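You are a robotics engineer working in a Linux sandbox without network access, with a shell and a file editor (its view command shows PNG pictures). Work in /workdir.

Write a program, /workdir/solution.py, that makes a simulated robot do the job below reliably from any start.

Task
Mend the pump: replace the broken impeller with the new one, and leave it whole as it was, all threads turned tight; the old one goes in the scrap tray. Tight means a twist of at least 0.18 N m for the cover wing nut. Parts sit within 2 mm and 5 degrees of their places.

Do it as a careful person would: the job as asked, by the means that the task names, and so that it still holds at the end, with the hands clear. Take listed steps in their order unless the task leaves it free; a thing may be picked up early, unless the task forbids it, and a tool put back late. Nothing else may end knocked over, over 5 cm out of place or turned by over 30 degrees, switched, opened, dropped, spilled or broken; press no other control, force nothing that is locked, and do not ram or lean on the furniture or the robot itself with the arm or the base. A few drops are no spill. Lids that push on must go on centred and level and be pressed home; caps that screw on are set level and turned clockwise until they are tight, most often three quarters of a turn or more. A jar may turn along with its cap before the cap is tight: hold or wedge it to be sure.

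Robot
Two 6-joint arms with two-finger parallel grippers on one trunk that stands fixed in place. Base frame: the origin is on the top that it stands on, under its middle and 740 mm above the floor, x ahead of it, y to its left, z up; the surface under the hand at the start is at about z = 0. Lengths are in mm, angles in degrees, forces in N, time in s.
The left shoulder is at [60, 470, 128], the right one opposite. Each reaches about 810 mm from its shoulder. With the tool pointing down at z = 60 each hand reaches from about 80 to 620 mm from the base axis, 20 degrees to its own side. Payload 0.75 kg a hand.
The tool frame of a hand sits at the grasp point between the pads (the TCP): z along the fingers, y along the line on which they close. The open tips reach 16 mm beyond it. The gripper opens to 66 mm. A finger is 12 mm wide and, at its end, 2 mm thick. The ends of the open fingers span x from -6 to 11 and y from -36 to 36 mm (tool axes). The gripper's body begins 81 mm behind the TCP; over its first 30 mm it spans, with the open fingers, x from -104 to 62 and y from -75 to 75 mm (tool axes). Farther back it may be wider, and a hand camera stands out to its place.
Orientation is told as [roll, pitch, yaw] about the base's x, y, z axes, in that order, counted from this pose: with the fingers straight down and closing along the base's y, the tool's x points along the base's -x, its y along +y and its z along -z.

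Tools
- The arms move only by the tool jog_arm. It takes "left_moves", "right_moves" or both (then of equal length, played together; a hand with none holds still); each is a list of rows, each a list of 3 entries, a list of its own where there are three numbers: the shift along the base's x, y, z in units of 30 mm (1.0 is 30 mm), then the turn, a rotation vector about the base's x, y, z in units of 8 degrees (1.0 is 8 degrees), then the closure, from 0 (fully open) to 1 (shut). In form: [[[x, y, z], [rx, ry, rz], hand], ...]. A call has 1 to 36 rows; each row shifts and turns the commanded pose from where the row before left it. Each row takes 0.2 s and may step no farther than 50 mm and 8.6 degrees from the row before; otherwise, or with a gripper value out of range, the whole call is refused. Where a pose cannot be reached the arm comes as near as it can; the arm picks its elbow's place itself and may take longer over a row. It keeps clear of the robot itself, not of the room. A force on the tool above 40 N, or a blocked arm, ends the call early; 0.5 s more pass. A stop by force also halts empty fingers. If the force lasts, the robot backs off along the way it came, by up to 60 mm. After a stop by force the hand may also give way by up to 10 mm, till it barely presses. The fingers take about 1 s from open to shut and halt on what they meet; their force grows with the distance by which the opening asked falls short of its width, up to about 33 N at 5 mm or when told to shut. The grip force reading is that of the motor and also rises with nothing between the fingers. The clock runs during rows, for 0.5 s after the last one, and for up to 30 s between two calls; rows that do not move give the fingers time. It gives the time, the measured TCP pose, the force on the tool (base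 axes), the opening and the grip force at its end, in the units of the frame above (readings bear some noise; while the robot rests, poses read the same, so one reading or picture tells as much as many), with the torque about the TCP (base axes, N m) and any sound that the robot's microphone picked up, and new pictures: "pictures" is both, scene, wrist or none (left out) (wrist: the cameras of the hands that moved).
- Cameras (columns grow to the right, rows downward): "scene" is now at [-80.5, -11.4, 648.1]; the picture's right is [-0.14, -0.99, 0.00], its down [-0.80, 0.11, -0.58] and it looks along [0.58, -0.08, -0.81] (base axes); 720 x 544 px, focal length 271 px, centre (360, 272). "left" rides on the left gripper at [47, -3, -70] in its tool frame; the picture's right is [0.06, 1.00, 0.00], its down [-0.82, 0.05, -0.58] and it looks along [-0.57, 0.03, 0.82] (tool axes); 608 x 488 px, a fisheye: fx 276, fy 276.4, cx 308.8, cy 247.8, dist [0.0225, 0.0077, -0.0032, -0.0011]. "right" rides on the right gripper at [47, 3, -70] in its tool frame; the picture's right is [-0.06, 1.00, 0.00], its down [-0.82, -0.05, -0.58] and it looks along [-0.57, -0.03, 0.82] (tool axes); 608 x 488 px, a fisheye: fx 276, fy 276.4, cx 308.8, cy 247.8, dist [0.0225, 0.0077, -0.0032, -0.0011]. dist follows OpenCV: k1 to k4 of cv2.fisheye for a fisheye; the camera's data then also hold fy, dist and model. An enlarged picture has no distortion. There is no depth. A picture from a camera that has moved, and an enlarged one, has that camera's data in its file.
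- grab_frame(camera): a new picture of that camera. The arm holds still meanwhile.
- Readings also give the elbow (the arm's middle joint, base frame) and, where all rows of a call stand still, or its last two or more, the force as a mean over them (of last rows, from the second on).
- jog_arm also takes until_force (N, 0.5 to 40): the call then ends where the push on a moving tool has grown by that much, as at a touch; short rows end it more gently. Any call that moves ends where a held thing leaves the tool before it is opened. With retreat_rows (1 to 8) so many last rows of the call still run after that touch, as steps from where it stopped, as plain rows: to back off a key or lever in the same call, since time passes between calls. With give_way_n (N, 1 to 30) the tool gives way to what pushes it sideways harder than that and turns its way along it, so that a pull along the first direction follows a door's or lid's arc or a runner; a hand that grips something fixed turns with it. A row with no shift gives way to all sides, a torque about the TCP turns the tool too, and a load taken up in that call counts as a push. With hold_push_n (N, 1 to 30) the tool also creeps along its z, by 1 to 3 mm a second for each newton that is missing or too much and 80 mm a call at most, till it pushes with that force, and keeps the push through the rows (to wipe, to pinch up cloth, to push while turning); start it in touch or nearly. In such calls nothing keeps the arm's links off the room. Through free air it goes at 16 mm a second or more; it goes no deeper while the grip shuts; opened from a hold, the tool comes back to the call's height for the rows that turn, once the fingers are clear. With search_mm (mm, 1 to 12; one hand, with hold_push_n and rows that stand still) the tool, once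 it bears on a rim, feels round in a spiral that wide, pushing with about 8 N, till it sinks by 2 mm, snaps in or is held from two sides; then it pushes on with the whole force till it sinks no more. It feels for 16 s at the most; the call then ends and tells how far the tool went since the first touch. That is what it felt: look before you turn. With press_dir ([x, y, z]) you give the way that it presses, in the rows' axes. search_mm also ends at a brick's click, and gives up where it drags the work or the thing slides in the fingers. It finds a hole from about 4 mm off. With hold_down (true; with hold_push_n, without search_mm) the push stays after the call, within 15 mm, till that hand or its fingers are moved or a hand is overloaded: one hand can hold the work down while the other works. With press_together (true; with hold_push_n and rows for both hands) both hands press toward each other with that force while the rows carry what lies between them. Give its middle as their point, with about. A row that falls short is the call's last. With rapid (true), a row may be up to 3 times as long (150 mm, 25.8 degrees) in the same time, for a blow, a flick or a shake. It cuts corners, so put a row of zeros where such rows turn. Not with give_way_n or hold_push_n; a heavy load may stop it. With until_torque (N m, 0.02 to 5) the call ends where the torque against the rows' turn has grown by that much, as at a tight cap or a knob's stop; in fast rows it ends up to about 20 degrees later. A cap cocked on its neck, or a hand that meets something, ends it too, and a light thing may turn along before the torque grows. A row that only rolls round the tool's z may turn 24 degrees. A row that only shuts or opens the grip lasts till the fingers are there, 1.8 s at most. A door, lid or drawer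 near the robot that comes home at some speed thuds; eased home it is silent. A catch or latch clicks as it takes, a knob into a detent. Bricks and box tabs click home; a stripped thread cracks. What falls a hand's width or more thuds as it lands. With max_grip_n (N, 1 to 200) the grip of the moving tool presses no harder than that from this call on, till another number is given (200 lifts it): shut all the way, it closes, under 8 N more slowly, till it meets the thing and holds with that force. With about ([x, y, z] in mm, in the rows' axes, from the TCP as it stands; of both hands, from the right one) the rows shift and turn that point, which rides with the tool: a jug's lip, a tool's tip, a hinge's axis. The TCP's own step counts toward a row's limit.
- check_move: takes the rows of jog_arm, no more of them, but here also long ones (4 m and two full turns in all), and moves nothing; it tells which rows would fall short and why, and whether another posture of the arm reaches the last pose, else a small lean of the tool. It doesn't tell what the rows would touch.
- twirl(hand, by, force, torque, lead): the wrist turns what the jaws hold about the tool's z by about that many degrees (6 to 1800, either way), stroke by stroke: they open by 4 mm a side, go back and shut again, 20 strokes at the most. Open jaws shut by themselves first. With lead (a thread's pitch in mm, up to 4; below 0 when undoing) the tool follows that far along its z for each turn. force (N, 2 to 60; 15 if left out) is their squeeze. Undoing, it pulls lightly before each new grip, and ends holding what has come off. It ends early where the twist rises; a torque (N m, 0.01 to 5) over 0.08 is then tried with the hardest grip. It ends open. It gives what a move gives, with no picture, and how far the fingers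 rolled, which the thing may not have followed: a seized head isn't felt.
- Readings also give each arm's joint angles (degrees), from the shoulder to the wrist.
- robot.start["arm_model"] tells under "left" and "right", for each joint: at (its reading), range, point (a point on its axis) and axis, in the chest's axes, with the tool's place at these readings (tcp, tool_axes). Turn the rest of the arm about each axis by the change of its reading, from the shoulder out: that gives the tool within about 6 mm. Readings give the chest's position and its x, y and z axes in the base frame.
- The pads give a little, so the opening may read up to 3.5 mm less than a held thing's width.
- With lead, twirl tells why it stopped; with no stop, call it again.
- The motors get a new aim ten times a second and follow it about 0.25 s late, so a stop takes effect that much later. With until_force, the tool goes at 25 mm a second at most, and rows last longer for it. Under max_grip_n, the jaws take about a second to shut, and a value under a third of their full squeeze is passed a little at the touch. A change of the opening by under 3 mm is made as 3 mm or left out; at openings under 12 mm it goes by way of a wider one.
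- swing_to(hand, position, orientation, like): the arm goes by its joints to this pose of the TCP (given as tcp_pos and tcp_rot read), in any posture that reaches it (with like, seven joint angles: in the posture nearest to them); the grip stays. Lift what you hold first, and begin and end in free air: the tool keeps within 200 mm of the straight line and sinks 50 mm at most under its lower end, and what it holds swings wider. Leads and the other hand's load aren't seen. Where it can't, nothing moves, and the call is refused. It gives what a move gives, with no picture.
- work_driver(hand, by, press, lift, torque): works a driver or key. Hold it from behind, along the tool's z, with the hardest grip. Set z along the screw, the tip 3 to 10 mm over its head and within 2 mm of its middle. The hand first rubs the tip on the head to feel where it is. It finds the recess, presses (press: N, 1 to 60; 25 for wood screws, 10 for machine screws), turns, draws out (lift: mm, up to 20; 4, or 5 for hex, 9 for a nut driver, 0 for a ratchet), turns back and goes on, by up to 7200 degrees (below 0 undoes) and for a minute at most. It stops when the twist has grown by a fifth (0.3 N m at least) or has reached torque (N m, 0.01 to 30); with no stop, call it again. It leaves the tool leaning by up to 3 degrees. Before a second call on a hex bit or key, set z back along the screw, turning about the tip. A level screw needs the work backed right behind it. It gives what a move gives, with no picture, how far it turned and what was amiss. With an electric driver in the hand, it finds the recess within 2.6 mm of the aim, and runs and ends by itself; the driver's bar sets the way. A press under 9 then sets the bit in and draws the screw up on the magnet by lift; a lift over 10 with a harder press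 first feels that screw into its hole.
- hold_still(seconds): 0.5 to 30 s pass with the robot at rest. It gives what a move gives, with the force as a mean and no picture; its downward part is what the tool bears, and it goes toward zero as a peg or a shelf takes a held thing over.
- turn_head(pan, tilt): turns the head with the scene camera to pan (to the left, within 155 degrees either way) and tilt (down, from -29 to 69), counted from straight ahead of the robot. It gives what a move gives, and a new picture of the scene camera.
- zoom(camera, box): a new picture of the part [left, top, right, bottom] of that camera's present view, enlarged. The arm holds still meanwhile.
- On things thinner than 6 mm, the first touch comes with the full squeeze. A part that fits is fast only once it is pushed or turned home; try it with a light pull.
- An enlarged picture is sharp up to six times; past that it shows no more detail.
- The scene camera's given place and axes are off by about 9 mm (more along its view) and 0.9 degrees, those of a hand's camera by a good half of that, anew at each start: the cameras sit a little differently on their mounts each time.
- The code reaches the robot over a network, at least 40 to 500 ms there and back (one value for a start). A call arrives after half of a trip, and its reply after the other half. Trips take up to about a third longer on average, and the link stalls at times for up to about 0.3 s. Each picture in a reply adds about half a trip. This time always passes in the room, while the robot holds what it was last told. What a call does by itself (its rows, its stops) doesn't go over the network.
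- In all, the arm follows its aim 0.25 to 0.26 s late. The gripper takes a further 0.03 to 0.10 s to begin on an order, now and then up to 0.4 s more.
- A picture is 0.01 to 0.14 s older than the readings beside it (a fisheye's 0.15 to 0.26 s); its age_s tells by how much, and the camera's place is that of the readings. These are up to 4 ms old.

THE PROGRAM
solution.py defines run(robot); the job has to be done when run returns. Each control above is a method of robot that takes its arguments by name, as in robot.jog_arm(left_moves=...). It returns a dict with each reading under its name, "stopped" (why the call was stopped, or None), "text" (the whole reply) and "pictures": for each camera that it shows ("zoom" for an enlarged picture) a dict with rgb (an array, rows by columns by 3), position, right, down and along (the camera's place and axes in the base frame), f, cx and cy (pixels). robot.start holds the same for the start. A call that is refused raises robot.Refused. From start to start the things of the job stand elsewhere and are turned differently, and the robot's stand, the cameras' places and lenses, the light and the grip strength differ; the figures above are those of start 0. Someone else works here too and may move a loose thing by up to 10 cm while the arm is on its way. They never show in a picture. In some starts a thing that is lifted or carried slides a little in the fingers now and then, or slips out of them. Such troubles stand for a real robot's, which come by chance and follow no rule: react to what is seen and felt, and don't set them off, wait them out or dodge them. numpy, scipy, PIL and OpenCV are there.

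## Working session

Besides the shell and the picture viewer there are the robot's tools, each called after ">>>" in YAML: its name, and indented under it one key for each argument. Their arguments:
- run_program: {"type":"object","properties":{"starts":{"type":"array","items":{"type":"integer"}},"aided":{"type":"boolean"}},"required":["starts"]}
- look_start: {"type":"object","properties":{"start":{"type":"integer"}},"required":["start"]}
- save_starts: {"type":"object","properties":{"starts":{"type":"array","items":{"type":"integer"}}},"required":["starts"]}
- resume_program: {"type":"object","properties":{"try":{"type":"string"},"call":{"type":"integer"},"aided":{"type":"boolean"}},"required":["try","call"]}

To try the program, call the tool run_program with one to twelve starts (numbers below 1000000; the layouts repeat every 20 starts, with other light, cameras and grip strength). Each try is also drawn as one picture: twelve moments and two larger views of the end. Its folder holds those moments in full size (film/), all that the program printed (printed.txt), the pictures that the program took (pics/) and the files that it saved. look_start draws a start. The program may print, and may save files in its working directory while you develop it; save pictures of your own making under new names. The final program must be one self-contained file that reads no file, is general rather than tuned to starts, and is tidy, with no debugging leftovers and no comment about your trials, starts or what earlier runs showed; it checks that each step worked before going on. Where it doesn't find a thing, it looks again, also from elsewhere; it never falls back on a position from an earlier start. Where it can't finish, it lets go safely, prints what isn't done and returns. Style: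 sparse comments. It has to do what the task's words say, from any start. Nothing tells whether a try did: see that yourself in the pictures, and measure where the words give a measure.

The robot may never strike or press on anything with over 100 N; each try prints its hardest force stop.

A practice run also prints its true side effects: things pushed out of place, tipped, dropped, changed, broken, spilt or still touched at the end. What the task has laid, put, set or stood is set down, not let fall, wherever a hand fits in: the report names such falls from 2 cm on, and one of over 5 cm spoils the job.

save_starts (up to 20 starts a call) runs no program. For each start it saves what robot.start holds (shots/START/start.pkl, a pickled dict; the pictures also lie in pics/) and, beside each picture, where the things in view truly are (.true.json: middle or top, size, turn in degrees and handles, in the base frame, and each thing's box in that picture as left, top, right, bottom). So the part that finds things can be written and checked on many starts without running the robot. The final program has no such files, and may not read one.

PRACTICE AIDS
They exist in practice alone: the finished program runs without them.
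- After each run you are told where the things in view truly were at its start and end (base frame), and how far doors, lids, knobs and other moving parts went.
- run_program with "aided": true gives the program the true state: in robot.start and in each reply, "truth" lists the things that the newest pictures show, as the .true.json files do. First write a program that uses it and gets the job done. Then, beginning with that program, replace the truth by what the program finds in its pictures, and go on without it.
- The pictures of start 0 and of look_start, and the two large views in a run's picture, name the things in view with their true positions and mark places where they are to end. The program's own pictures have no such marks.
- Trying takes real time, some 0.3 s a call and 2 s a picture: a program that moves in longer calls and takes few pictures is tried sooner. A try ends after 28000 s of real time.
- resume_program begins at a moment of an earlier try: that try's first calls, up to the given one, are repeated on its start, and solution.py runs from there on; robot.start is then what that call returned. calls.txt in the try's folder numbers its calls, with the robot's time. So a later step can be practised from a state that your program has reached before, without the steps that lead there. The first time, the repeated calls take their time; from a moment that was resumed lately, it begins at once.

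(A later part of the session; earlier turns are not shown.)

```bash
cd /workdir; cat src/g_job.py
```

```text
from f_find import *

BEARING, TIGHT = 0.13, 0.34
FEELERS = ((0, 0), (0, 0), (0, 1), (0, -1), (1, 0), (-1, 0), (0, 0), (2, 0), (-2, 0))


class Job(Bench):
    def steps(self):
        outer = self.nuts + [self.cover, self.screen, self.cap]
        return ([('find the pump, the new impeller and the scrap tray', self.get_ready, None)]
                + [('take off the ' + part.name, self.take_off, part) for part in outer]
                + [('put the broken impeller in the scrap tray', self.scrap, self.old)]
                + [('fit the ' + part.name, self.mount, part) for part in [self.new] + outer[::-1]])

    def get_ready(self, _):
        for hand in self.hands:
            hand.park()
        for thing in (self.pump, self.tray, self.new):
            self.need(thing)
        for hand in sorted(self.hands, key=lambda hand: -hand.distance(self.pump.T)):
            if not hand.calibrated:
                self.other(hand).park()
                hand.calibrate(self.pump.items(), self.pump.T, hand.circle(apply(self.pump.T, [0, 0, 110])))
            if not hand.calibrated:
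                self.pump.lost = True
                raise Failed('the %s camera does not make out the pump' % hand.side)
        self.pump.known = True

    def hover(self, hand, part, goal):
        self.other(hand).park()
        hand.opening = part.opening
        hand.travel(above(goal, max(part.height - part.tip + 14, 168 - goal[2] if goal[2] > 70 else 30)))

    def hover_at_seat(self, hand, part, yaw=None):
        self.hover(hand, part, hand.spec_on(part, self.seat(part), yaw))

    def grip(self, hand, part, T, goal):
        over = above(goal, part.height - part.tip + (12 if part is self.old else 5))
        hand.move(over)
        hand.settle(over, within=(1.5, 3, 1.5, 3))
        hand.glide(goal)
        if hand.spec()[2] > goal[2] + 3.5:
            note('short', hand.spec() - goal, hand.force)
            raise Failed('the fingers do not get down to the ' + part.name)
        hand.settle(goal, within=(0.7, 1.1, 1, 2), tries=5)
        hand.ease()
        hand.jaws(0)
        note('grip', part.name, hand.width, hand.spec() - goal, hand.trims)
        if abs(hand.width - part.width) > 3:
            raise Failed('the fingers missed the ' + part.name)
        hand.part, hand.grasp = part, inv(hand.tool()) @ T

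    def release(self, hand):
        part, hand.part = hand.part, None
        hand.ease()
        T, here = hand.tool() @ hand.grasp, hand.spec()
        hand.jaws(part.opening)
        hand.move(above(here, max(part.height - part.tip + 14, 164 - here[2] if T[2, 3] > 50 else 30)))
        return T

    def take_off(self, part):
        if part.local is not None:
            able = self.able_hands(part, self.seat(part))
            self.detach(next((hand for hand in able if self.free_spot(part, [hand]) is not None), able[0]), part)
        for hand in self.hands:
            if hand.part is part:
                self.put_aside(hand)
        self.need(part)

    def detach(self, hand, part):
        {Nut: self.unscrew, Cap: self.pull_cap}.get(type(part), self.lift_out)(hand, part)

    def lift_out(self, hand, part):
        self.hover_at_seat(hand, part)
        T = self.sight_pump(hand) @ part.local
        self.grip(hand, part, T, hand.spec_on(part, T))
        if hand.rise(part.entry + 4) > 8:
            raise Failed('the %s sticks' % part.name)
        part.local = None

    def pick(self, hand, part):
        for _ in range(3):
            try:
                self.hover(hand, part, self.stance(hand, part, hand.bearing(part.T[:3, 3])))
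            except Stopped as stop:
                raise self.miss(part) from stop
            T = self.sight_part(hand, part, part.T, 24)
            if T is None:
                raise self.miss(part)
            part.T, part.vouched = levelled(T, part.tip), True
            goal = self.stance(hand, part, hand.spec()[5])
            if norm(goal[:2] - hand.spec()[:2]) < 9 and norm(goal[3:5] - hand.spec()[3:5]) < 6:
                break
        self.grip(hand, part, part.T, goal)
        hand.rise(15)

    def lay(self, hand, p):
        part = hand.part
        self.other(hand).park()
        hand.travel(above(hand.spec_for(pose(p), hand.grasp, 1), 45))
        self.sight_held(hand)
        goal = hand.spec_for(pose(p), hand.grasp, 1)
        hand.move(above(goal, 8))
        hand.settle(above(goal, 8), within=(3, 1.5, 1.2, 5))
        hand.glide(above(goal, -2))
        note('lay', part.name, hand.spec() - goal)
        if hand.spec()[2] > goal[2] + 5.5:
            raise Failed('something lies under the ' + part.name)
        part.T = upright(np.r_[self.release(hand)[:2, 3], p[2]], heading(tool_pose(goal) @ hand.grasp))
        T = self.sight_part(hand, part, part.T, 10)
        part.T, part.lost = part.T if T is None else levelled(T), T is None

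    def put_aside(self, hand, *taker):
        """Sets the held part down on a free place, within reach of the hand that is to take it over."""
        self.other(hand).park()
        p = self.free_spot(hand.part, [hand, *taker])
        if p is None:
            hand.park()
            p = self.free_spot(hand.part, [hand, *taker])
        if p is None:
            raise Failed('there is no free place for the ' + hand.part.name)
        self.lay(hand, p)

    def fetch(self, hand, part):
        """Gets the part squarely into this hand, by way of the other one and the table if need be."""
        other = self.other(hand)
        for _ in range(4):
            if other.part is part:
                self.put_aside(other, hand)
            elif hand.part is part:
                if self.sight_held(hand) and hand.holds_squarely():
                    return
                self.put_aside(hand)
            self.pick(other if hand.distance(self.need(part)) > 565 else hand, part)
        raise Failed('the %s does not come squarely into the fingers' % part.name)

    def scrap(self, part):
        hand = min(self.hands, key=lambda hand: hand.distance(self.need(self.tray)))
        if part.local is not None:
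            self.lift_out(self.hand_for(part, self.tray.T), part)
        if not self.in_tray(part):
            self.fetch(hand, part)
            self.other(hand).park()
            hand.travel(above(hand.spec_for(self.tray.T, hand.grasp, 1), 130))
            view = hand.look()
            view.blinds.append((part.shape, hand.tool() @ hand.grasp))
            found = scan(view, self.tray.items(), self.tray.T, [8, 8, 2, 0.5, 0.5, 5], 24, (0, -6, 6))
            keep('tray', view, T=found.T, quality=found.quality)
            note('tray', round(found.quality, 2), gap(found.T, self.tray.T))
            if found.quality < GOOD or not self.tray.has_its_colour(view, found.T):
                raise self.miss(self.tray)
            self.tray.T = levelled(found.T)
            self.lay(hand, apply(self.tray.T, [0, 0, 4]))
        if not self.in_tray(part):
            raise Failed('the broken impeller is not in the scrap tray')

    def in_tray(self, part):
        if any(hand.part is part for hand in self.hands):
            return False
        return np.abs(apply(inv(self.tray.T), self.need(part)[:3, 3])[:2]).max() < 42

    def brace(self, hand):
        """Lays the shut fingers across the housing's rim, clear of the studs, and presses the pump down."""
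        centre, out, best = self.pump.T[:3, 3], rz(hand.bearing(self.pump.T[:3, 3])), -np.inf
        for side in np.arange(-32, 33, 4.0):
            p = centre + out @ [-np.sqrt(41 ** 2 - side ** 2), side, 105]
            studs = (apply(self.pump.T, [[60, 0, 0], [-60, 0, 0]]) - p) @ out
            room = min(abs(across) if along < 10 else 99 for along, across, _ in studs)
            merit = min(room, 22) - abs(side) / 200 - np.abs(apply(inv(self.pump.T), p)[:2] / (80, 60)).max()
            if merit > best:
                best, spot = merit, p
        contact = (11.5, 0, 4)
        far, near, down = (hand.flat_joints(spot + d, contact) for d in (out @ [-60, 0, 70], [0, 0, 18], [0, 0, -2]))
        hand.jaws(0)
        hand.venture(far)
        hand.venture(near)
        if norm(apply(hand.tool(), contact) - spot - [0, 0, 18]) > 7:
            raise Failed('the holding hand does not get over the rim')
        hand.venture(down)
        for force in (8, 15, 20, 24):
            hand.bear(-force, tip=contact)
            note('brace', force, apply(hand.tool(), contact) - spot, hand.force)
            if norm(hand.force) > 25:
                break
        if abs(apply(hand.tool(), contact)[2] - spot[2]) > 6:
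            raise Failed('the holding hand is not on the rim')

    def pull_cap(self, hand, cap):
        holder = self.other(hand)
        yaw = holder.bearing(self.pump.T[:3, 3])
        yaw = hand.bearing(self.pump.T[:3, 3]) + np.clip(wrap(yaw - hand.bearing(self.pump.T[:3, 3])), -155, 155)
        self.hover_at_seat(hand, cap, yaw)
        self.sight_pump(hand)
        self.brace(holder)
        T = self.sight_pump(hand) @ cap.local
        self.grip(hand, cap, T, hand.spec_on(cap, T, yaw))
        start = hand.spec()
        for force in range(9, 38, 4):
            hand.bear(force)
            note('pull', force, hand.spec() - start, hand.force, hand.width, holder.force, holder.tool()[2, 3])
            if hand.spec()[2] > start[2] + 9:
                break
        hand.move(above(start, 58))
        if not self.sight_held(hand):
            raise Failed('the red cap has not come off')
        cap.local = None
        holder.park()

    def stroke_yaw(self, hand, T, sense):
        """Where the tool has to stand for a long stroke with the wings between the fingers."""
        start = hand.bearing(T[:3, 3]) - 70 * sense
        return start + wrap(heading(T) - start, 180)

    def sight_nut(self, hand, nut, T):
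        """Finds a nut on its stud; the pump is taken to have moved along with it."""
        seen = self.sight_part(hand, nut, T, 6, (1.5, 1.5, 1, 0.3, 0.3, 10))
        if seen is None:
            raise Failed('the wing nut is not to be seen on its stud')
        seen = levelled(seen, 5)
        self.pump.T = pose((seen[:3, 3] - apply(self.pump.T, nut.seat[:3, 3])) * [1, 1, 0]) @ self.pump.T
        self.note_nut(nut, seen)
        return seen

    def regrip(self, hand, nut, T, sense):
        hand.jaws(nut.opening)
        hand.roll(self.stroke_yaw(hand, T, sense) - hand.spec()[5])
        T, yaw = self.sight_nut(hand, nut, T), hand.spec()[5]
        yaw += wrap(heading(T) - yaw, 180)
        yaw += 180 * sense * (abs(yaw - hand.bearing(T[:3, 3])) > 165)
        hand.settle(hand.spec_on(nut, nut.off_the_cover(T), yaw), within=(0.8, 1.1, 1.3, 2.5), tries=6)
        hand.ease()
        hand.jaws(0)
        return T

    def wind(self, hand, yaw, step, force=0.0):
        """Turns the tool to this yaw in steps; tells whether the twist has risen on the way."""
        for _ in range(int(abs(yaw - hand.spec()[5]) / step) + 1):
            hand.bear(force, np.clip(yaw - hand.spec()[5], -step, step))
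            if abs(hand.moment[2]) > BEARING:
                return True
        return False

    def stroke(self, hand, nut, T, sense, step):
        """Turns the nut until the wrist stands a quarter turn past its middle, or the twist rises."""
        start = hand.spec()
        bears = self.wind(hand, hand.bearing(start) + 90 * sense, step)
        turned = hand.spec()[5] - start[5]
        nut.undone += turned / 360
        note('stroke', round(turned), hand.width, (hand.spec() - start)[:5], hand.moment[2], hand.trims, 'z', T[2, 3] - 110)
        T = T @ upright((0, 0, turned / 360), wrap(hand.spec()[5] - heading(T), 180))
        self.note_nut(nut, T)
        return T, bears

    def comes_free(self, hand):
        """Pulls more lightly than would tip the pump, and on for as long as the tool follows."""
        start = hand.spec()
        while hand.spec()[2] < start[2] + 10:
            share = hand.bear(6.5)
            note('tug', share, hand.spec() - start, hand.force)
            if share < 0.3 or hand.force[2] < -11:
                if hand.spec()[2] > start[2] + 1.5:
                    hand.bear(-2)
                hand.ease()
                return False
        return True

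    def reach_nut(self, hand, nut, sense):
        self.hover_at_seat(hand, nut, self.stroke_yaw(hand, self.seat(nut), sense))
        T = self.sight_nut(hand, nut, self.sight_pump(hand) @ nut.local)
        self.grip(hand, nut, T, hand.spec_on(nut, nut.off_the_cover(T), self.stroke_yaw(hand, T, sense)))
        hand.part = None
        return T

    def note_nut(self, nut, T):
        nut.local = upright((nut.seat[0, 3], 0, T[2, 3]), heading(T) - heading(self.pump.T))

    def unscrew(self, hand, nut):
        T = self.reach_nut(hand, nut, 1)
        for _ in range(20):
            T, _ = self.stroke(hand, nut, T, 1, 25 if nut.undone < 0.1 else 65)
            if max(nut.undone, T[2, 3] - nut.level) > nut.thread - 0.7 and self.comes_free(hand):
                hand.part, hand.grasp, nut.local = nut, nut.grasp, None
                return
            T = self.regrip(hand, nut, T, 1)
        raise Failed('the wing nut does not come off')

    def line_up(self, hand, part, spec):
        """Sights the held part and its seat from a little beside the spec."""
        self.other(hand).park()
        hand.travel(spec + np.r_[rz(spec[5])[:2, 0] * min(8 + 0.7 * part.radius, 32), 0, 0, 0, 0])
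        if not (self.sight_held(hand) and hand.holds_squarely()):
            self.put_aside(hand)
            raise Failed('the %s lay askew in the fingers' % part.name)
        seat = self.sight_pump(hand) @ part.seat
        return self.sight_stud(hand, seat) if isinstance(part, Nut) else seat

    def approaches(self, hand, part, yaw=None):
        """Brings the held part down onto its guide, each time a little elsewhere; yields the tool's spec at the seat."""
        period = 1 if isinstance(part, Nut) else part.period
        clear = max(part.entry, 118 - part.level) + 10
        for _ in FEELERS:
            seat = self.line_up(hand, part, above(hand.spec_for(self.seat(part), hand.grasp, period, yaw), clear + 6))
            goal = hand.spec_for(seat, hand.grasp, period, yaw)
            goal[:2] += 1.1 * rz(goal[5])[:2, :2] @ FEELERS[part.approaches % len(FEELERS)]
            part.approaches += 1
            over = hand.spec(hand.hinged(hand.solve(above(goal, part.entry - 0.5)), 3.7))
            hand.move(above(goal, clear))
            hand.glide(above(over, 1))
            miss = hand.settle(over, hand.grasp[:3, 3], (0.35, 1.3, 0.7, 0.45 if part is self.cover else 2), 20)
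            hand.shift(hand.hinged(hand.q, goal[2] + part.entry - part.bite - hand.spec()[2]))
            note('approach', part.name, part.approaches, round(miss, 2), hand.trims, gap(hand.tool() @ hand.grasp, tool_pose(goal) @ hand.grasp), hand.force)
            keep('touch', hand.peer(apply(seat, [0, 0, 10]), 1.1 * part.radius + 12), tool=hand.tool(), grasp=hand.grasp, seat=seat)
            yield goal
            hand.rise(goal[2] + clear - hand.spec()[2])
        raise Failed('the %s does not go on' % part.name)

    def sight_stud(self, hand, seat):
        T = seat @ up(-Nut.level)
        view = hand.peer(apply(T, [0, 0, 116]), 15)
        view.blinds.append((hand.part.shape, hand.tool() @ hand.grasp))
        cover = [(self.cover.shape, self.pump.T @ self.cover.local)]
        found = max((fit([view], [(self.pump.stud, pose())], pose((x, y, 0)) @ T, [1, 1] + [0.01] * 4, (0.8, 0.5, 0.4), cover)
                     for x, y in itertools.product((0, -0.8, 0.8, -1.6, 1.6), repeat=2)), key=quality)
        keep('stud', view, T=found.T, quality=found.quality)
        note('stud', round(found.quality, 2), gap(found.T, T))
        return (found.T if found.quality > GOOD else T) @ up(Nut.level)

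    def mount(self, part):
        if part.local is not None:
            hand = self.hand_for(part, self.seat(part))
            if isinstance(part, Nut):
                return self.tighten(hand, part, self.reach_nut(hand, part, -1))
            self.hover_at_seat(hand, part)
            if self.sits(hand, part):
                return None
            self.detach(hand, part)
        holding = [hand for hand in self.hands if hand.part is part]
        hand = self.hand_for(part, holding[0].tool() if holding else self.need(part))
        self.fetch(hand, part)
        return {Nut: self.screw_on, Cap: self.press_cap}.get(type(part), self.slide_on)(hand, part)

    def push(self, hand, height, forces):
        """Presses harder and harder until the tool has come down to this height."""
        for force in forces:
            if hand.spec()[2] < height:
                break
            hand.bear(-force)
            note('push', force, round(hand.spec()[2] - height, 2), hand.force, hand.width, hand.spec())
        return hand.spec()[2] < height

    def slide_on(self, hand, part):
        for goal in self.approaches(hand, part):
            if self.push(hand, goal[2] + part.entry - 2.8, (3, 6)):
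                hand.glide(above(goal, -0.5))
                note('down', hand.spec() - goal, hand.force)
                if self.push(hand, goal[2] + 1.5, (5, 9, 13)):
                    break
        self.confirm(hand, part)

    def press_cap(self, hand, cap):
        for goal in self.approaches(hand, cap):
            if self.push(hand, goal[2] + 4.5, (4, 8)) and self.snap_home(hand):
                break
        self.confirm(hand, cap)

    def snap_home(self, hand):
        self.link.heard = ''
        for force in range(10, 35, 4):
            hand.bear(-force)
            note('press', force, hand.spec(), hand.force, hand.width)
            if 'snap' in self.link.heard or 'click' in self.link.heard:
                return True
        hand.ease()
        return not self.comes_free(hand)

    def confirm(self, hand, part):
        part.local = part.seat @ spun(heading(inv(self.pump.T) @ self.release(hand)))
        if not self.sits(hand, part):
            raise Failed('the %s does not sit in its place' % part.name)

    def sits(self, hand, part):
        T = self.sight_part(hand, part, self.pump.T @ part.local, 12, (3, 3, 2, 1.5, 1.5, 5))
        if T is None:
            self.sight_pump(hand)
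            raise Failed('the %s is not to be seen in its place' % part.name)
        part.local = inv(self.pump.T) @ T
        part.local = inv(self.sight_pump(hand, part)) @ T
        note('seated', part.name, gap(part.local, part.seat), wrap(heading(part.local), part.period))
        off, turned = gap(part.local, part.seat), part is not self.new and abs(wrap(heading(part.local), part.period)) > 4.5
        if norm(off[:2]) > 2.4 or off[2] > 1.8 or lean(part.local) > 3 or turned:
            return False
        part.local = part.seat @ spun(heading(part.local))
        return True

    def screw_on(self, hand, nut):
        middle = hand.bearing(self.seat(nut)[:3, 3])
        for goal in self.approaches(hand, nut, middle + 160):
            hand.bear(-3.5)
            note('rests', hand.spec() - goal)
            cocked = self.wind(hand, middle - 160, 55, -3.5)
            note('started', cocked, hand.spec() - goal, hand.force, hand.moment)
            if cocked:
                hand.roll(middle + 160 - hand.spec()[5])
            if not self.comes_free(hand):
                break
        hand.part, T = None, hand.tool() @ hand.grasp
        nut.undone = nut.thread + (hand.spec()[5] - middle - 160) / 360
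        self.note_nut(nut, T)
        self.tighten(hand, nut, self.regrip(hand, nut, levelled(T, 5), -1))

    def tighten(self, hand, nut, T):
        for _ in range(20):
            T, bears = self.stroke(hand, nut, T, -1, 18 if nut.undone < 0.8 else 65)
            if bears and self.pull_tight(hand):
                break
            T = self.regrip(hand, nut, T, -1)
        else:
            raise Failed('the wing nut does not get tight')
        note('tight', nut.undone)
        hand.roll(3)
        hand.jaws(nut.opening)
        hand.move(above(hand.spec(), 35))
        if nut.undone > 0.8:
            self.unscrew(hand, nut)
            raise Failed('the wing nut jams before it is down on the cover')

    def pull_tight(self, hand):
        """Turns on in small steps while the twist shows that the nut bears on the cover."""
        twists = [hand.moment[2]]
        while abs(hand.q[5]) < 160 and len(twists) < 20 and (len(twists) < 3 or max(twists[-2:]) > BEARING):
            hand.roll(-6)
            twists.append(hand.moment[2])
            if min(twists[-2:]) > TIGHT - 0.05 and twists[-1] > TIGHT:
                note('twists', np.array(twists), hand.width)
                return True
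        note('twists short', np.array(twists), hand.width)
        hand.ease()
        return False

    def recover(self):
        """After a mishap: notes what has been dropped, lets go of what is fixed, and comes clear."""
        for hand in sorted(self.hands, key=lambda hand: bool(hand.way_back)):
            part = hand.part
            if part and part.local is None:
                hand.jaws(0)
                if hand.width < part.width - 5:
                    part.T, part.lost, hand.part = upright(hand.tool()[:3, 3] * [1, 1, 0]), True, None
            else:
                hand.part = None
            if hand.way_back:
                hand.park()
            elif hand.spec()[2] < 170:
                hand.ease()
                if not hand.part and hand.opening == 0:
                    hand.jaws(hand.width + 14)
                hand.rise(175 - hand.spec()[2])

    def persist(self, step, part, tries=5):
        for attempt in range(tries):
            try:
                if attempt:
                    self.recover()
                step(part)
                return True
            except (Failed, self.link.robot.Refused) as why:
                print('Trouble:', why)
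                note('TROUBLE', why)
        return False

    def finish(self, _):
        for hand in self.hands:
            if hand.part:
                self.put_aside(hand)
            hand.park()


def run(robot):
    job = Job(robot)
    steps = job.steps()
    while steps and job.persist(*steps[0][1:]):
        del steps[0]
    if steps:
        job.persist(lambda _: job.recover(), None, 2)
        print('Not done: ' + '; '.join(text for text, _, _ in steps))
    job.persist(job.finish, None, 3)
```

```bash
cd /workdir; cat src/f_find.py src/e_hand.py
```

```text
from e_hand import *


def fit_held(view, part, tool, grasp):
    """Fits a held part; unless that fits well, also tries it turned, and then swung and slid out in the fingers."""
    items, span = carried(part.items(), grasp), min(part.period / 2, 30)
    least = 0.9 * len(view.outline(carried(items, tool))[0])
    found = fit([view], items, tool, [3, 2, 2, 0.7, 2, 6], least=least)
    turns = np.linspace(-span, span, 2 * round(span * max(part.radius, 25) / 230) + 1)
    for swings, slips, margin in (([0], [0], 0), ((0, -7, 7, -15, 15, -25, 25), (0, 5, 10, 15), 0.08)):
        if found.quality < SURE:
            guesses = [tool @ nudge([0, 0, 12, 0, swing, 0]) @ up(slip - 12) @ grasp @ spun(turn) @ inv(grasp)
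                       for swing, slip, turn in itertools.product(swings, slips, turns) if slip < part.height - part.tip]
            starts = slide(view, items, guesses, 5 * view.scale((tool @ grasp)[:3, 3]), least)
            better = best_fit(view, items, [found.T] + starts, [3, 2, 3, 0.7, 3, 8], least=least)
            found = better if better.quality > found.quality + margin else found
    return found


class Bench:
    """What is known of the things on the table, and the ways to find them."""

    def __init__(self, robot):
        self.link = Link(robot)
        self.hands, self.head = self.link.hands, self.link.head
        self.nuts, self.cover, self.screen, self.cap = [Nut(60), Nut(-60)], Cover(), Screen(), Cap()
        self.old, self.new = OldImpeller(), NewImpeller(mounted=False)
        self.parts = self.nuts + [self.cover, self.screen, self.cap, self.old, self.new]
        self.pump, self.tray = Pump(self.parts), Tray()

    def other(self, hand):
        return self.hands[hand is self.hands[0]]

    def lying(self, but=None):
        busy = [but] + [hand.part for hand in self.hands]
        return [part for part in self.parts if part.local is None and not part.lost and part not in busy]

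    def in_the_way(self, thing):
        return [] if thing is self.pump or self.pump.lost else carried(self.pump.items(), self.pump.T)

    def examine(self, camera, thing, centre, radius):
        """Looks for a thing in an enlarged picture round a point on the table."""
        view = camera.peer(centre + [0, 0, thing.height / 2], radius + 1.3 * thing.radius)
        items, others = thing.items(), self.in_the_way(thing)
        starts = sweep(view, items, [upright(centre, angle) for angle in thing.turns()], radius, 4, others)
        least = max(50, 0.7 * len(view.outline(carried(items, upright(centre)))[0]))
        found = max((fit([view], items, T, [10, 10, 8, 1, 1, 8], reaches, others, least)
                     for T in starts for reaches in (NARROW, WIDE)), key=quality, default=Fit(pose()))
        keep('examine', view, thing=type(thing).__name__, T=found.T, quality=found.quality)
        note('examine', thing.name, centre, round(found.quality, 2), found.T[:3, 3], round(heading(found.T)), thing.has_its_colour(view, found.T))
        middle = np.array([0, 0, 0.6 * thing.height])
        T = upright(view.on_plane(view.project(apply(found.T, middle)), middle[2] + thing.floor) - middle, heading(found.T))
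        taken = [(part.T, 15) for part in self.lying(thing)] + [(S, 15) for S in thing.decoys] + [(S, 62) for _, S in others[:1]]
        plausible = thing.has_its_colour(view, found.T) and all(norm(S[:2, 3] - T[:2, 3]) > apart for S, apart in taken)
        return Fit(T, found.quality * plausible)

    def outlooks(self):
        """The cameras to search with, each with its view: the head's, then the hands' from over the table."""
        for hand in self.hands:
            hand.park()
        for aside in (0, 25, -25):
            yield self.head, self.head.look(aside)
        for hand in self.hands:
            for x, y, yaw in ((340, 100, 90), (300, 150, -90), (170, 220, 0)):
                p = np.array([x, y * np.sign(hand.shoulder[1]), 250])
                hand.travel(np.r_[p, 0, 0, hand.bearing(p) + yaw])
                yield hand, hand.look()
            hand.park()

    def hunt(self, thing):
        """Searches the table: the likeliest places first, then outward from where the thing last was."""
        grid = np.array(list(itertools.product(range(-40, 500, 100), range(-400, 401, 100), [2])), float)
        grid = grid[np.argsort(np.linalg.norm(grid - thing.T[:3, 3], axis=1))]
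        for camera, view in self.outlooks():
            places, best = [], Fit(thing.T)
            if thing.radius > 20 and camera is self.head:
                poses = [upright((250, y, 0), angle) for y in (-220, 220) for angle in range(0, min(thing.period, 180), 12)]
                likely = sweep(view, thing.items(), poses, 220, 12, self.in_the_way(thing))
                places = [(T[:3, 3] + [0, 0, 2], 20) for T in likely if thing.has_its_colour(view, T)]
            near = np.linalg.norm(grid - view.T[:3, 3], axis=1) < 1.6 * view.T[2, 3]
            for centre, radius in places + [(centre, 55) for centre in grid[near & view.clear(grid)]]:
                best = max(best, self.examine(camera, thing, centre, radius), key=quality)
                if best.quality > thing.sure:
                    break
            if best.quality > GOOD:
                thing.found_at(best.T)
                thing.lost, thing.vouched = False, best.quality > thing.sure
                return
        thing.decoys = []
        raise Failed('the %s cannot be found' % thing.name)

    def miss(self, thing):
        """A thing is not where it was thought to be; a doubtful find is not taken for it again."""
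        thing.lost, thing.decoys = True, thing.decoys + [thing.T] * (not thing.vouched)
        return Failed('the %s is not where it was' % thing.name)

    def need(self, thing):
        if thing.lost:
            self.hunt(thing)
        return thing.T

    def seat(self, part):
        return self.need(self.pump) @ (part.seat if part.local is None else part.local)

    def able_hands(self, part, T):
        """The hands that can work at the part's seat, the one nearest to T first."""
        able = [hand for hand in self.hands
                if hand.reaches(above(hand.spec_for(self.seat(part), part.grasp, 1), part.entry + 12), 4)]
        able = able or [min(self.hands, key=lambda hand: hand.distance(self.seat(part)))]
        return sorted(able, key=lambda hand: hand.distance(T))

    def hand_for(self, part, T):
        return self.able_hands(part, T)[0]

    def sight_pump(self, hand, doubtful=None):
        """The pump's pose as this hand's camera sees it now, not judged by the doubtful part on it."""
        view = hand.look()
        if hand.part:
            view.blinds.append((hand.part.shape, hand.tool() @ hand.grasp))
        if self.other(hand).way_back:
            view.blinds.append((finger_solids(0), self.other(hand).tool()))
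        found = scan(view, self.pump.items(doubtful), self.pump.T, [4, 4, 1, 0.3, 0.3, 3], 14, (0, -4, 4, -8, 8))
        keep('pump', view, T=found.T, quality=found.quality)
        note('pump', round(found.quality, 2), gap(found.T @ up(105), self.pump.T @ up(105)))
        if found.quality < FAIR:
            raise self.miss(self.pump)
        T = levelled(found.T, 105)
        self.pump.T = upright(T[:3, 3] * [1, 1, 0], heading(T))
        return T

    def sight_part(self, hand, part, T, radius, sigma=(4, 4, 1.5, 0.4, 0.4, 8)):
        view = hand.peer(apply(T, [0, 0, part.height / 2]), 1.15 * part.radius + radius)
        found = scan(view, part.items(), T, sigma, radius, wrap(part.turns(), part.period))
        keep('part', view, thing=type(part).__name__, T=found.T, quality=found.quality)
        note('part', part.name, round(found.quality, 2), gap(found.T, T))
        return found.T if found.quality > GOOD else None

    def sight_held(self, hand):
        """Measures how the part lies in the fingers."""
        part = hand.part
        if hand.width < part.width - 5:
            raise Failed('the %s has slipped out' % part.name)
        middle = apply(hand.tool() @ hand.grasp, [0, 0, part.height / 2])
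        view = hand.peer(middle, 1.1 * part.radius + 10)
        tool = hand.tool()
        found = fit_held(view, part, tool, hand.grasp)
        keep('held', view, thing=type(part).__name__, T=found.T @ hand.grasp, quality=found.quality, tool=tool, grasp=hand.grasp)
        note('held', part.name, round(found.quality, 2), gap(inv(tool) @ found.T @ hand.grasp, hand.grasp), 'width', hand.width)
        if found.quality > GOOD:
            hand.grasp = inv(tool) @ found.T @ hand.grasp
        return found.quality > GOOD

    def survey(self, part):
        """Points on the table, and how far each is from anything but bare wood."""
        view = self.head.look()
        x, y = np.meshgrid(np.arange(-60, 480, 4.0), np.arange(-440, 440, 4.0), indexing='ij')
        points = np.stack([x, y, 0 * x], -1)
        pixels = view.project(points)
        hue = np.diff(np.log(view.sample(cv2.GaussianBlur(view.rgb.astype(np.float32), (0, 0), 1), pixels) + 6), axis=-1)
        seen = view.inside(pixels)
        bare = seen & (np.linalg.norm(hue - np.median(hue[seen & (x < 250) & (abs(y) < 330)], 0), axis=-1) < 0.2)
        room = 4 * cv2.distanceTransform(np.pad(bare, 1).astype(np.uint8), cv2.DIST_L2, 5)[1:-1, 1:-1]
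        keep('spot', view, bare=bare)
        points, room = points.reshape(-1, 3), room.ravel()
        for thing in self.lying(part) + [self.pump]:
            room = np.minimum(room, np.linalg.norm(points - thing.T[:3, 3], axis=1) - thing.radius - 8)
        return points, room

    def best_spot(self, points, room, part, hands):
        size, middle = max(part.radius, 18), self.pump.T[:3, 3]
        reach = np.array([np.linalg.norm((points - hand.shoulder - hand.base)[:, :2], axis=1) for hand in hands])
        cost = np.abs(reach - 310).max(0) + 0.6 * np.linalg.norm(points - middle, axis=1)
        cost += 8 * np.maximum(size + 28 - room, 0) + 3 * np.abs(points[:, 0] - np.clip(points[:, 0], 50, middle[0]))
        usable = ((room > size + 10) & (reach.min(0) > 215) & (reach.max(0) < 555)
                  & (np.linalg.norm(points, axis=1) > 125) & (points[:, 0] < middle[0] + 70))
        for p in points[usable][np.argsort(cost[usable])]:
            specs = [hand.spec_for(pose(p), part.grasp, 1) for hand in hands]
            if all(self.clearance(hand, part, spec) > 0 and hand.reaches(spec, 10) for hand, spec in zip(hands, specs)):
                return p
        return None

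    def free_spot(self, part, hands):
        """A bare place at which these hands can set the part down; room is left for the cover and for a handover."""
        points, room = self.survey(part)
        later = [(self.new, self.hands)] if len(hands) == 1 else []
        if self.cover.local is not None and part is not self.cover:
            later.append((self.cover, [self.hand_for(self.cover, self.pump.T)]))
        rooms = [room]
        for thing, users in later[::-1]:
            p = self.best_spot(points, rooms[-1], thing, users)
            if p is not None:
                rooms.append(np.minimum(rooms[-1], np.linalg.norm(points - p, axis=1) - thing.radius - 14))
        spots = (self.best_spot(points, room, part, hands) for room in rooms[::-1])
        return next((p for p in spots if p is not None), None)

    def clearance(self, hand, part, spec):
        """How far the gripper stays from the pump, the head's post and the other parts, all taken as upright posts."""
        posts = [((nut.seat[0, 3], 0, 120 if nut.local is None else 138), 22) for nut in self.nuts]
        posts += [((0, 0, 108), 50), ((0, 0, 126 if self.cover.local is None else 148), 24), ((20, 50, 95), 30)]
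        posts = [(apply(self.pump.T, top), radius) for top, radius in posts] + [(hand.base + [0, 0, 700], 40)]
        posts += [(apply(other.T, [0, 0, other.height]), 18) for other in self.lying(part)]
        points = apply(tool_pose(spec), gripper_points(part.opening))
        return min(np.maximum(points[:, 2] - top[2], np.linalg.norm(points[:, :2] - top[:2], axis=1) - radius).min()
                   for top, radius in posts)

    def stance(self, hand, part, near):
        """The tool's spec for gripping a part on the table: upright and near this yaw, as far as there is room."""
        middle, ways = hand.bearing(part.T[:3, 3]), []
        for yaw, tilt in itertools.product(np.r_[near, middle + np.arange(-150, 151, 15)], (0, -13, 13, -25, 25)):
            for period in {part.period, 1}:
                spec = hand.spec_for(part.T, part.leaning_grasp(tilt), period, yaw)
                askew = abs(wrap(spec[5] - part.twist - heading(part.T), part.period)) > 3
                if isinstance(part, Nut) and abs(wrap(spec[5] - heading(part.T), 180)) > 40:
                    continue
                cost = abs(spec[5] - near) / 100 + abs(tilt) / 3 + 3 * askew
                ways.append((cost + max(-self.clearance(hand, part, spec), 0), spec))
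        for _, spec in sorted(ways, key=lambda way: way[0]):
            if abs(spec[5] - middle) < 163 and hand.reaches(spec):
                return spec
        raise self.miss(part)
from b_arm import *
from d_parts import *


def camera_pose(picture):
    return pose(picture['position'], nearest_rotation(np.stack([picture[k] for k in ('right', 'down', 'along')], 1)))


def whitener(found, floor, about):
    """Weights for a fitted pose's error, with a least uncertainty that holds about the given point."""
    lever = np.eye(6)
    lever[:3, 3:] = np.radians(np.cross(about, np.eye(3)).T)
    spread = 4 * np.linalg.inv(found.information + 1e-4 * np.eye(6)) + lever @ np.diag(floor) ** 2 @ lever.T
    return np.linalg.cholesky(np.linalg.inv(spread)).T


class Hand(Arm):
    """An arm with its camera, calibrated on the fingers and on the pump."""

    def __init__(self, link, side):
        super().__init__(link, side)
        self.mount = self.given_mount = inv(self.chain.forward(self.q)) @ camera_pose(link.robot.start['pictures'][side])
        self.sightings, self.finger_sighting, self.calibrated = [], None, False
        self.part, self.grasp, self.way_back = None, None, []
        self.home = np.r_[250, 360 * np.sign(self.shoulder[1]), 220, 0, 0, 0]
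        self.home[5] = self.bearing(self.home)

    def view(self, picture, q=None):
        return View(picture, self.tool(q) @ self.mount, [(finger_solids(self.width), self.tool(q))])

    def read(self, reply):
        super().read(reply)
        self.last_place = None

    def snapshot(self, call='grab_frame', **arguments):
        """A picture of the hand's camera, whose place tells how far the arm has crept since the picture before."""
        time.sleep(PICTURE_AGE)
        picture, = self.link.call(call, camera=self.side, **arguments)['pictures'].values()
        if self.last_place is not None:
            before = self.tool()
            self.q = self.chain.inverse(camera_pose(picture) @ inv(self.last_place) @ self.chain.forward(self.q), self.q)
            note('crept', gap(self.tool(), before))
        self.last_place = camera_pose(picture)
        return picture

    def look(self):
        return self.view(self.snapshot())

    def peer(self, p, radius):
        """An enlarged view round a point."""
        box = zoom_box(self.view(self.link.robot.start['pictures'][self.side]), p, radius)
        return self.view(self.snapshot('zoom', box=box))

    def find_fingers(self, pictures):
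        views = [View(picture, self.mount) for picture in pictures]
        items = [(finger_edges(self.width), pose())]
        starts = [pose()]
        if self.finger_sighting is None:
            points, _, normals = views[0].outline(items)
            shifts = np.array(list(itertools.product(np.arange(-22, 23, 2.0), repeat=3)))
            scores = sum(view.score(view.project(points + shifts[:, None]), normals, 5) for view in views)
            starts = [pose(shifts[k]) for k in best_few(scores, shifts, 4, 5)]
        found = max((fit(views, items, T, [9, 9, 9, 0.7, 0.7, 0.7]) for T in starts), key=quality)
        note(self.side, 'fingers', found.quality)
        if found.quality > GOOD:
            self.finger_sighting = (inv(self.mount) @ found.T, whitener(found, [0.15, 0.1, 0.3, 0.1, 0.15, 0.4], [4, 0, 10]))
            self.mount = inv(found.T) @ self.mount
        return found

    def adjust(self, pump):
        """Fits the joints' zero points, the arm's foot and the camera's mount to all sightings."""
        def unpack(x):
            return x[:6], x[6:9], self.given_mount @ nudge(x[9:])

        def errors(x):
            offsets, base, mount = unpack(x)
            out = [x / ([3] * 6 + [15, 15, 2] + [7] * 3 + [0.6] * 3)]
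            if self.finger_sighting:
                out.append(self.finger_sighting[1] @ gap(inv(mount @ self.finger_sighting[0]), np.eye(4)))
            for q, seen, weight in self.sightings:
                out.append(weight @ gap(inv(pose(base) @ self.chain.forward(q + offsets) @ mount @ seen) @ pump, np.eye(4)))
            return np.concatenate(out)

        solved = least_squares(errors, np.zeros(15), loss='soft_l1', f_scale=2)
        self.offsets, self.base, self.mount = unpack(solved.x)
        return norm(solved.fun[15:]) / np.sqrt(max(len(solved.fun) - 15, 1))

    def circle(self, middle):
        """Pictures of a point from several sides, each with the joint angles at which it was taken."""
        bearing, shots = self.bearing(middle), []
        for yaw, out, aside, height in ((0, 0, 0, 105), (-65, 0, 14, 95), (-130, -6, -8, 95), (-40, -16, 0, 130),
                                        (20, 12, 0, 85), (65, 0, -14, 95), (130, -6, 8, 95), (90, -8, 14, 100)):
            axis = rz(bearing) @ rot([aside, out, 0]) @ [0, 0, 1]
            for back in np.arange(0, 0.5, 0.04):
                d = unit(axis - back * rz(bearing)[:, 0])
                spec = tool_spec(pose(middle + height * d, turn_onto([0, 0, 1], d) @ rz(bearing + yaw) @ DOWN), bearing + yaw)
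                if self.reaches(spec, 12):
                    break
            self.go(spec)
            shots.append((self.snapshot(), self.q))
        return shots

    def sight(self, shot, items, pump, radius):
        view, sigma = self.view(*shot), [30, 30, 30, 6, 6, 6]
        fits = [fit([view], items, pump, sigma, WIDE)]
        if fits[0].quality < 0.75:
            starts = sweep(view, items, [pump @ spun(angle) for angle in (0, -4, 4)], radius, 4)
            fits += [fit([view], items, T, sigma, WIDE) for T in starts]
            for _ in range(2):
                fits = [fit([view], items, found.T, sigma, WIDE) for found in sorted(fits, key=quality)[-3:]]
        found = max(fits, key=quality)
        note(self.side, 'cal', round(found.quality, 2), gap(found.T @ up(100), pump @ up(100)))
        return found.quality, (shot[1], inv(view.T) @ found.T, whitener(found, [0.25] * 3 + [0.1] * 3, [0, 0, 100]))

    def calibrate(self, items, pump, shots):
        self.sightings, best = [], 0.0
        self.find_fingers([picture for picture, _ in shots])
        self.adjust(pump)
        for shot in shots:
            merit, sighting = self.sight(shot, items, pump, 50)
            if merit > best:
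                best, self.sightings = merit, [sighting]
            if best > 0.78:
                break
        for _ in range(2 * (best > GOOD)):
            self.adjust(pump)
            seen = [self.sight(shot, items, pump, 12) for shot in shots]
            self.sightings = [sighting for merit, sighting in seen if merit > max(GOOD, 0.8 * best)]
        misfit = self.adjust(pump)
        note(self.side, 'misfit', misfit, self.offsets, self.base, gap(inv(self.given_mount) @ self.mount, np.eye(4)))
        self.calibrated = len(self.sightings) >= 5 and misfit < 2.5 and self.finger_sighting is not None

    def distance(self, T):
        return norm(T[:2, 3] - (self.shoulder + self.base)[:2])

    def spec_for(self, T, grasp, period, yaw=None):
        """The tool's spec for a part at T, which may be turned by whole periods to bring the tool near this yaw."""
        yaw = self.bearing(T[:3, 3]) if yaw is None else yaw
        off = tool_spec(T @ inv(grasp), yaw)[5] - yaw
        return tool_spec(T @ spun(wrap(off, period) - off) @ inv(grasp), yaw)

    def spec_on(self, part, T, yaw=None):
        return self.spec_for(T, part.grasp, part.period if yaw is None else 1, yaw)

    def holds_squarely(self):
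        return lean(DOWN @ self.grasp[:3, :3]) < 6

    def rise(self, height):
        """Goes straight up; returns by how much it fell short."""
        goal = above(self.spec(), height)
        self.glide(goal)
        return goal[2] - self.spec()[2]

    def travel(self, goal, skyline=160.0):
        """Goes up, across and down, with all that hangs below the tool over the skyline."""
        here = self.spec()
        hang = max(16.0, self.grasp[2, 3] + 2 if self.part else 0)
        way = [np.r_[spec[:2], max(spec[2], skyline + hang), spec[3:]] for spec in (here, here, goal, goal)]
        if norm(goal[:2] - here[:2]) < 15 and abs(goal[5] - here[5]) < 10:
            way = []
        self.go(*map(self.within_reach, way + [goal]))

    def venture(self, q):
        """Goes by the joints, and remembers the way back."""
        self.way_back.append(self.q)
        self.shift(q)

    def park(self):
        while self.way_back:
            self.shift(self.way_back[-1])
            self.way_back.pop()
        if norm(self.spec()[:3] - self.home[:3]) > 30:
            self.travel(self.home)

    def flat_joints(self, p, contact):
        """Joint angles that bring a point of the tool to p, with the fingers pointing outward and nearly level."""
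        def joints(x):
            return np.r_[x[:3], 0, x[3], -self.offsets[5] - self.offsets[3]]

        def errors(x):
            T = self.tool(joints(x))
            return np.r_[apply(T, contact) - p, 200 * (T[2, 2] + np.sin(np.radians(13)))]

        return joints(least_squares(errors, [self.sign * self.bearing(p), -20, 120, -40]).x)


class Head:
    def __init__(self, link):
        self.link, self.picture, self.aside = link, link.robot.start['pictures']['scene'], 0
        self.pan, self.tilt = link.robot.start['head pan, tilt']

    def look(self, aside=0):
        if aside == self.aside:
            reply = self.link.call('grab_frame', camera='scene')
        else:
            reply = self.link.call('turn_head', pan=self.pan + aside, tilt=min(self.tilt + abs(aside) / 4, 69))
        self.picture, self.aside = reply['pictures']['scene'], aside
        return View(self.picture, camera_pose(self.picture))

    def peer(self, p, radius):
        view = View(self.picture, camera_pose(self.picture))
        return View(self.link.call('zoom', camera='scene', box=zoom_box(view, p, radius))['pictures']['zoom'], view.T)


def zoom_box(view, p, radius):
    half = np.clip(radius * view.scale(p), view.size[0] / 12, view.size[1] / 2 - 1)
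    half = np.array([half * (view.size[0] / view.size[1] if view.dist is None else 1), half])
    middle = np.clip(view.project(p), half, view.size - half - 1)
    return [int(v) for v in (*(middle - half), *(middle + half))]


class Link:
    def __init__(self, robot):
        self.robot, self.heard = robot, ''
        self.hands = [Hand(self, side) for side in ('left', 'right')]
        self.head = Head(self)

    def call(self, name, **arguments):
        reply = getattr(self.robot, name)(**arguments)
        self.heard += reply['text'].partition('heard:')[2].partition('\n')[0]
        for hand in self.hands:
            if hand.side + '_tcp_pos' in reply:
                hand.read(reply)
        return reply
```

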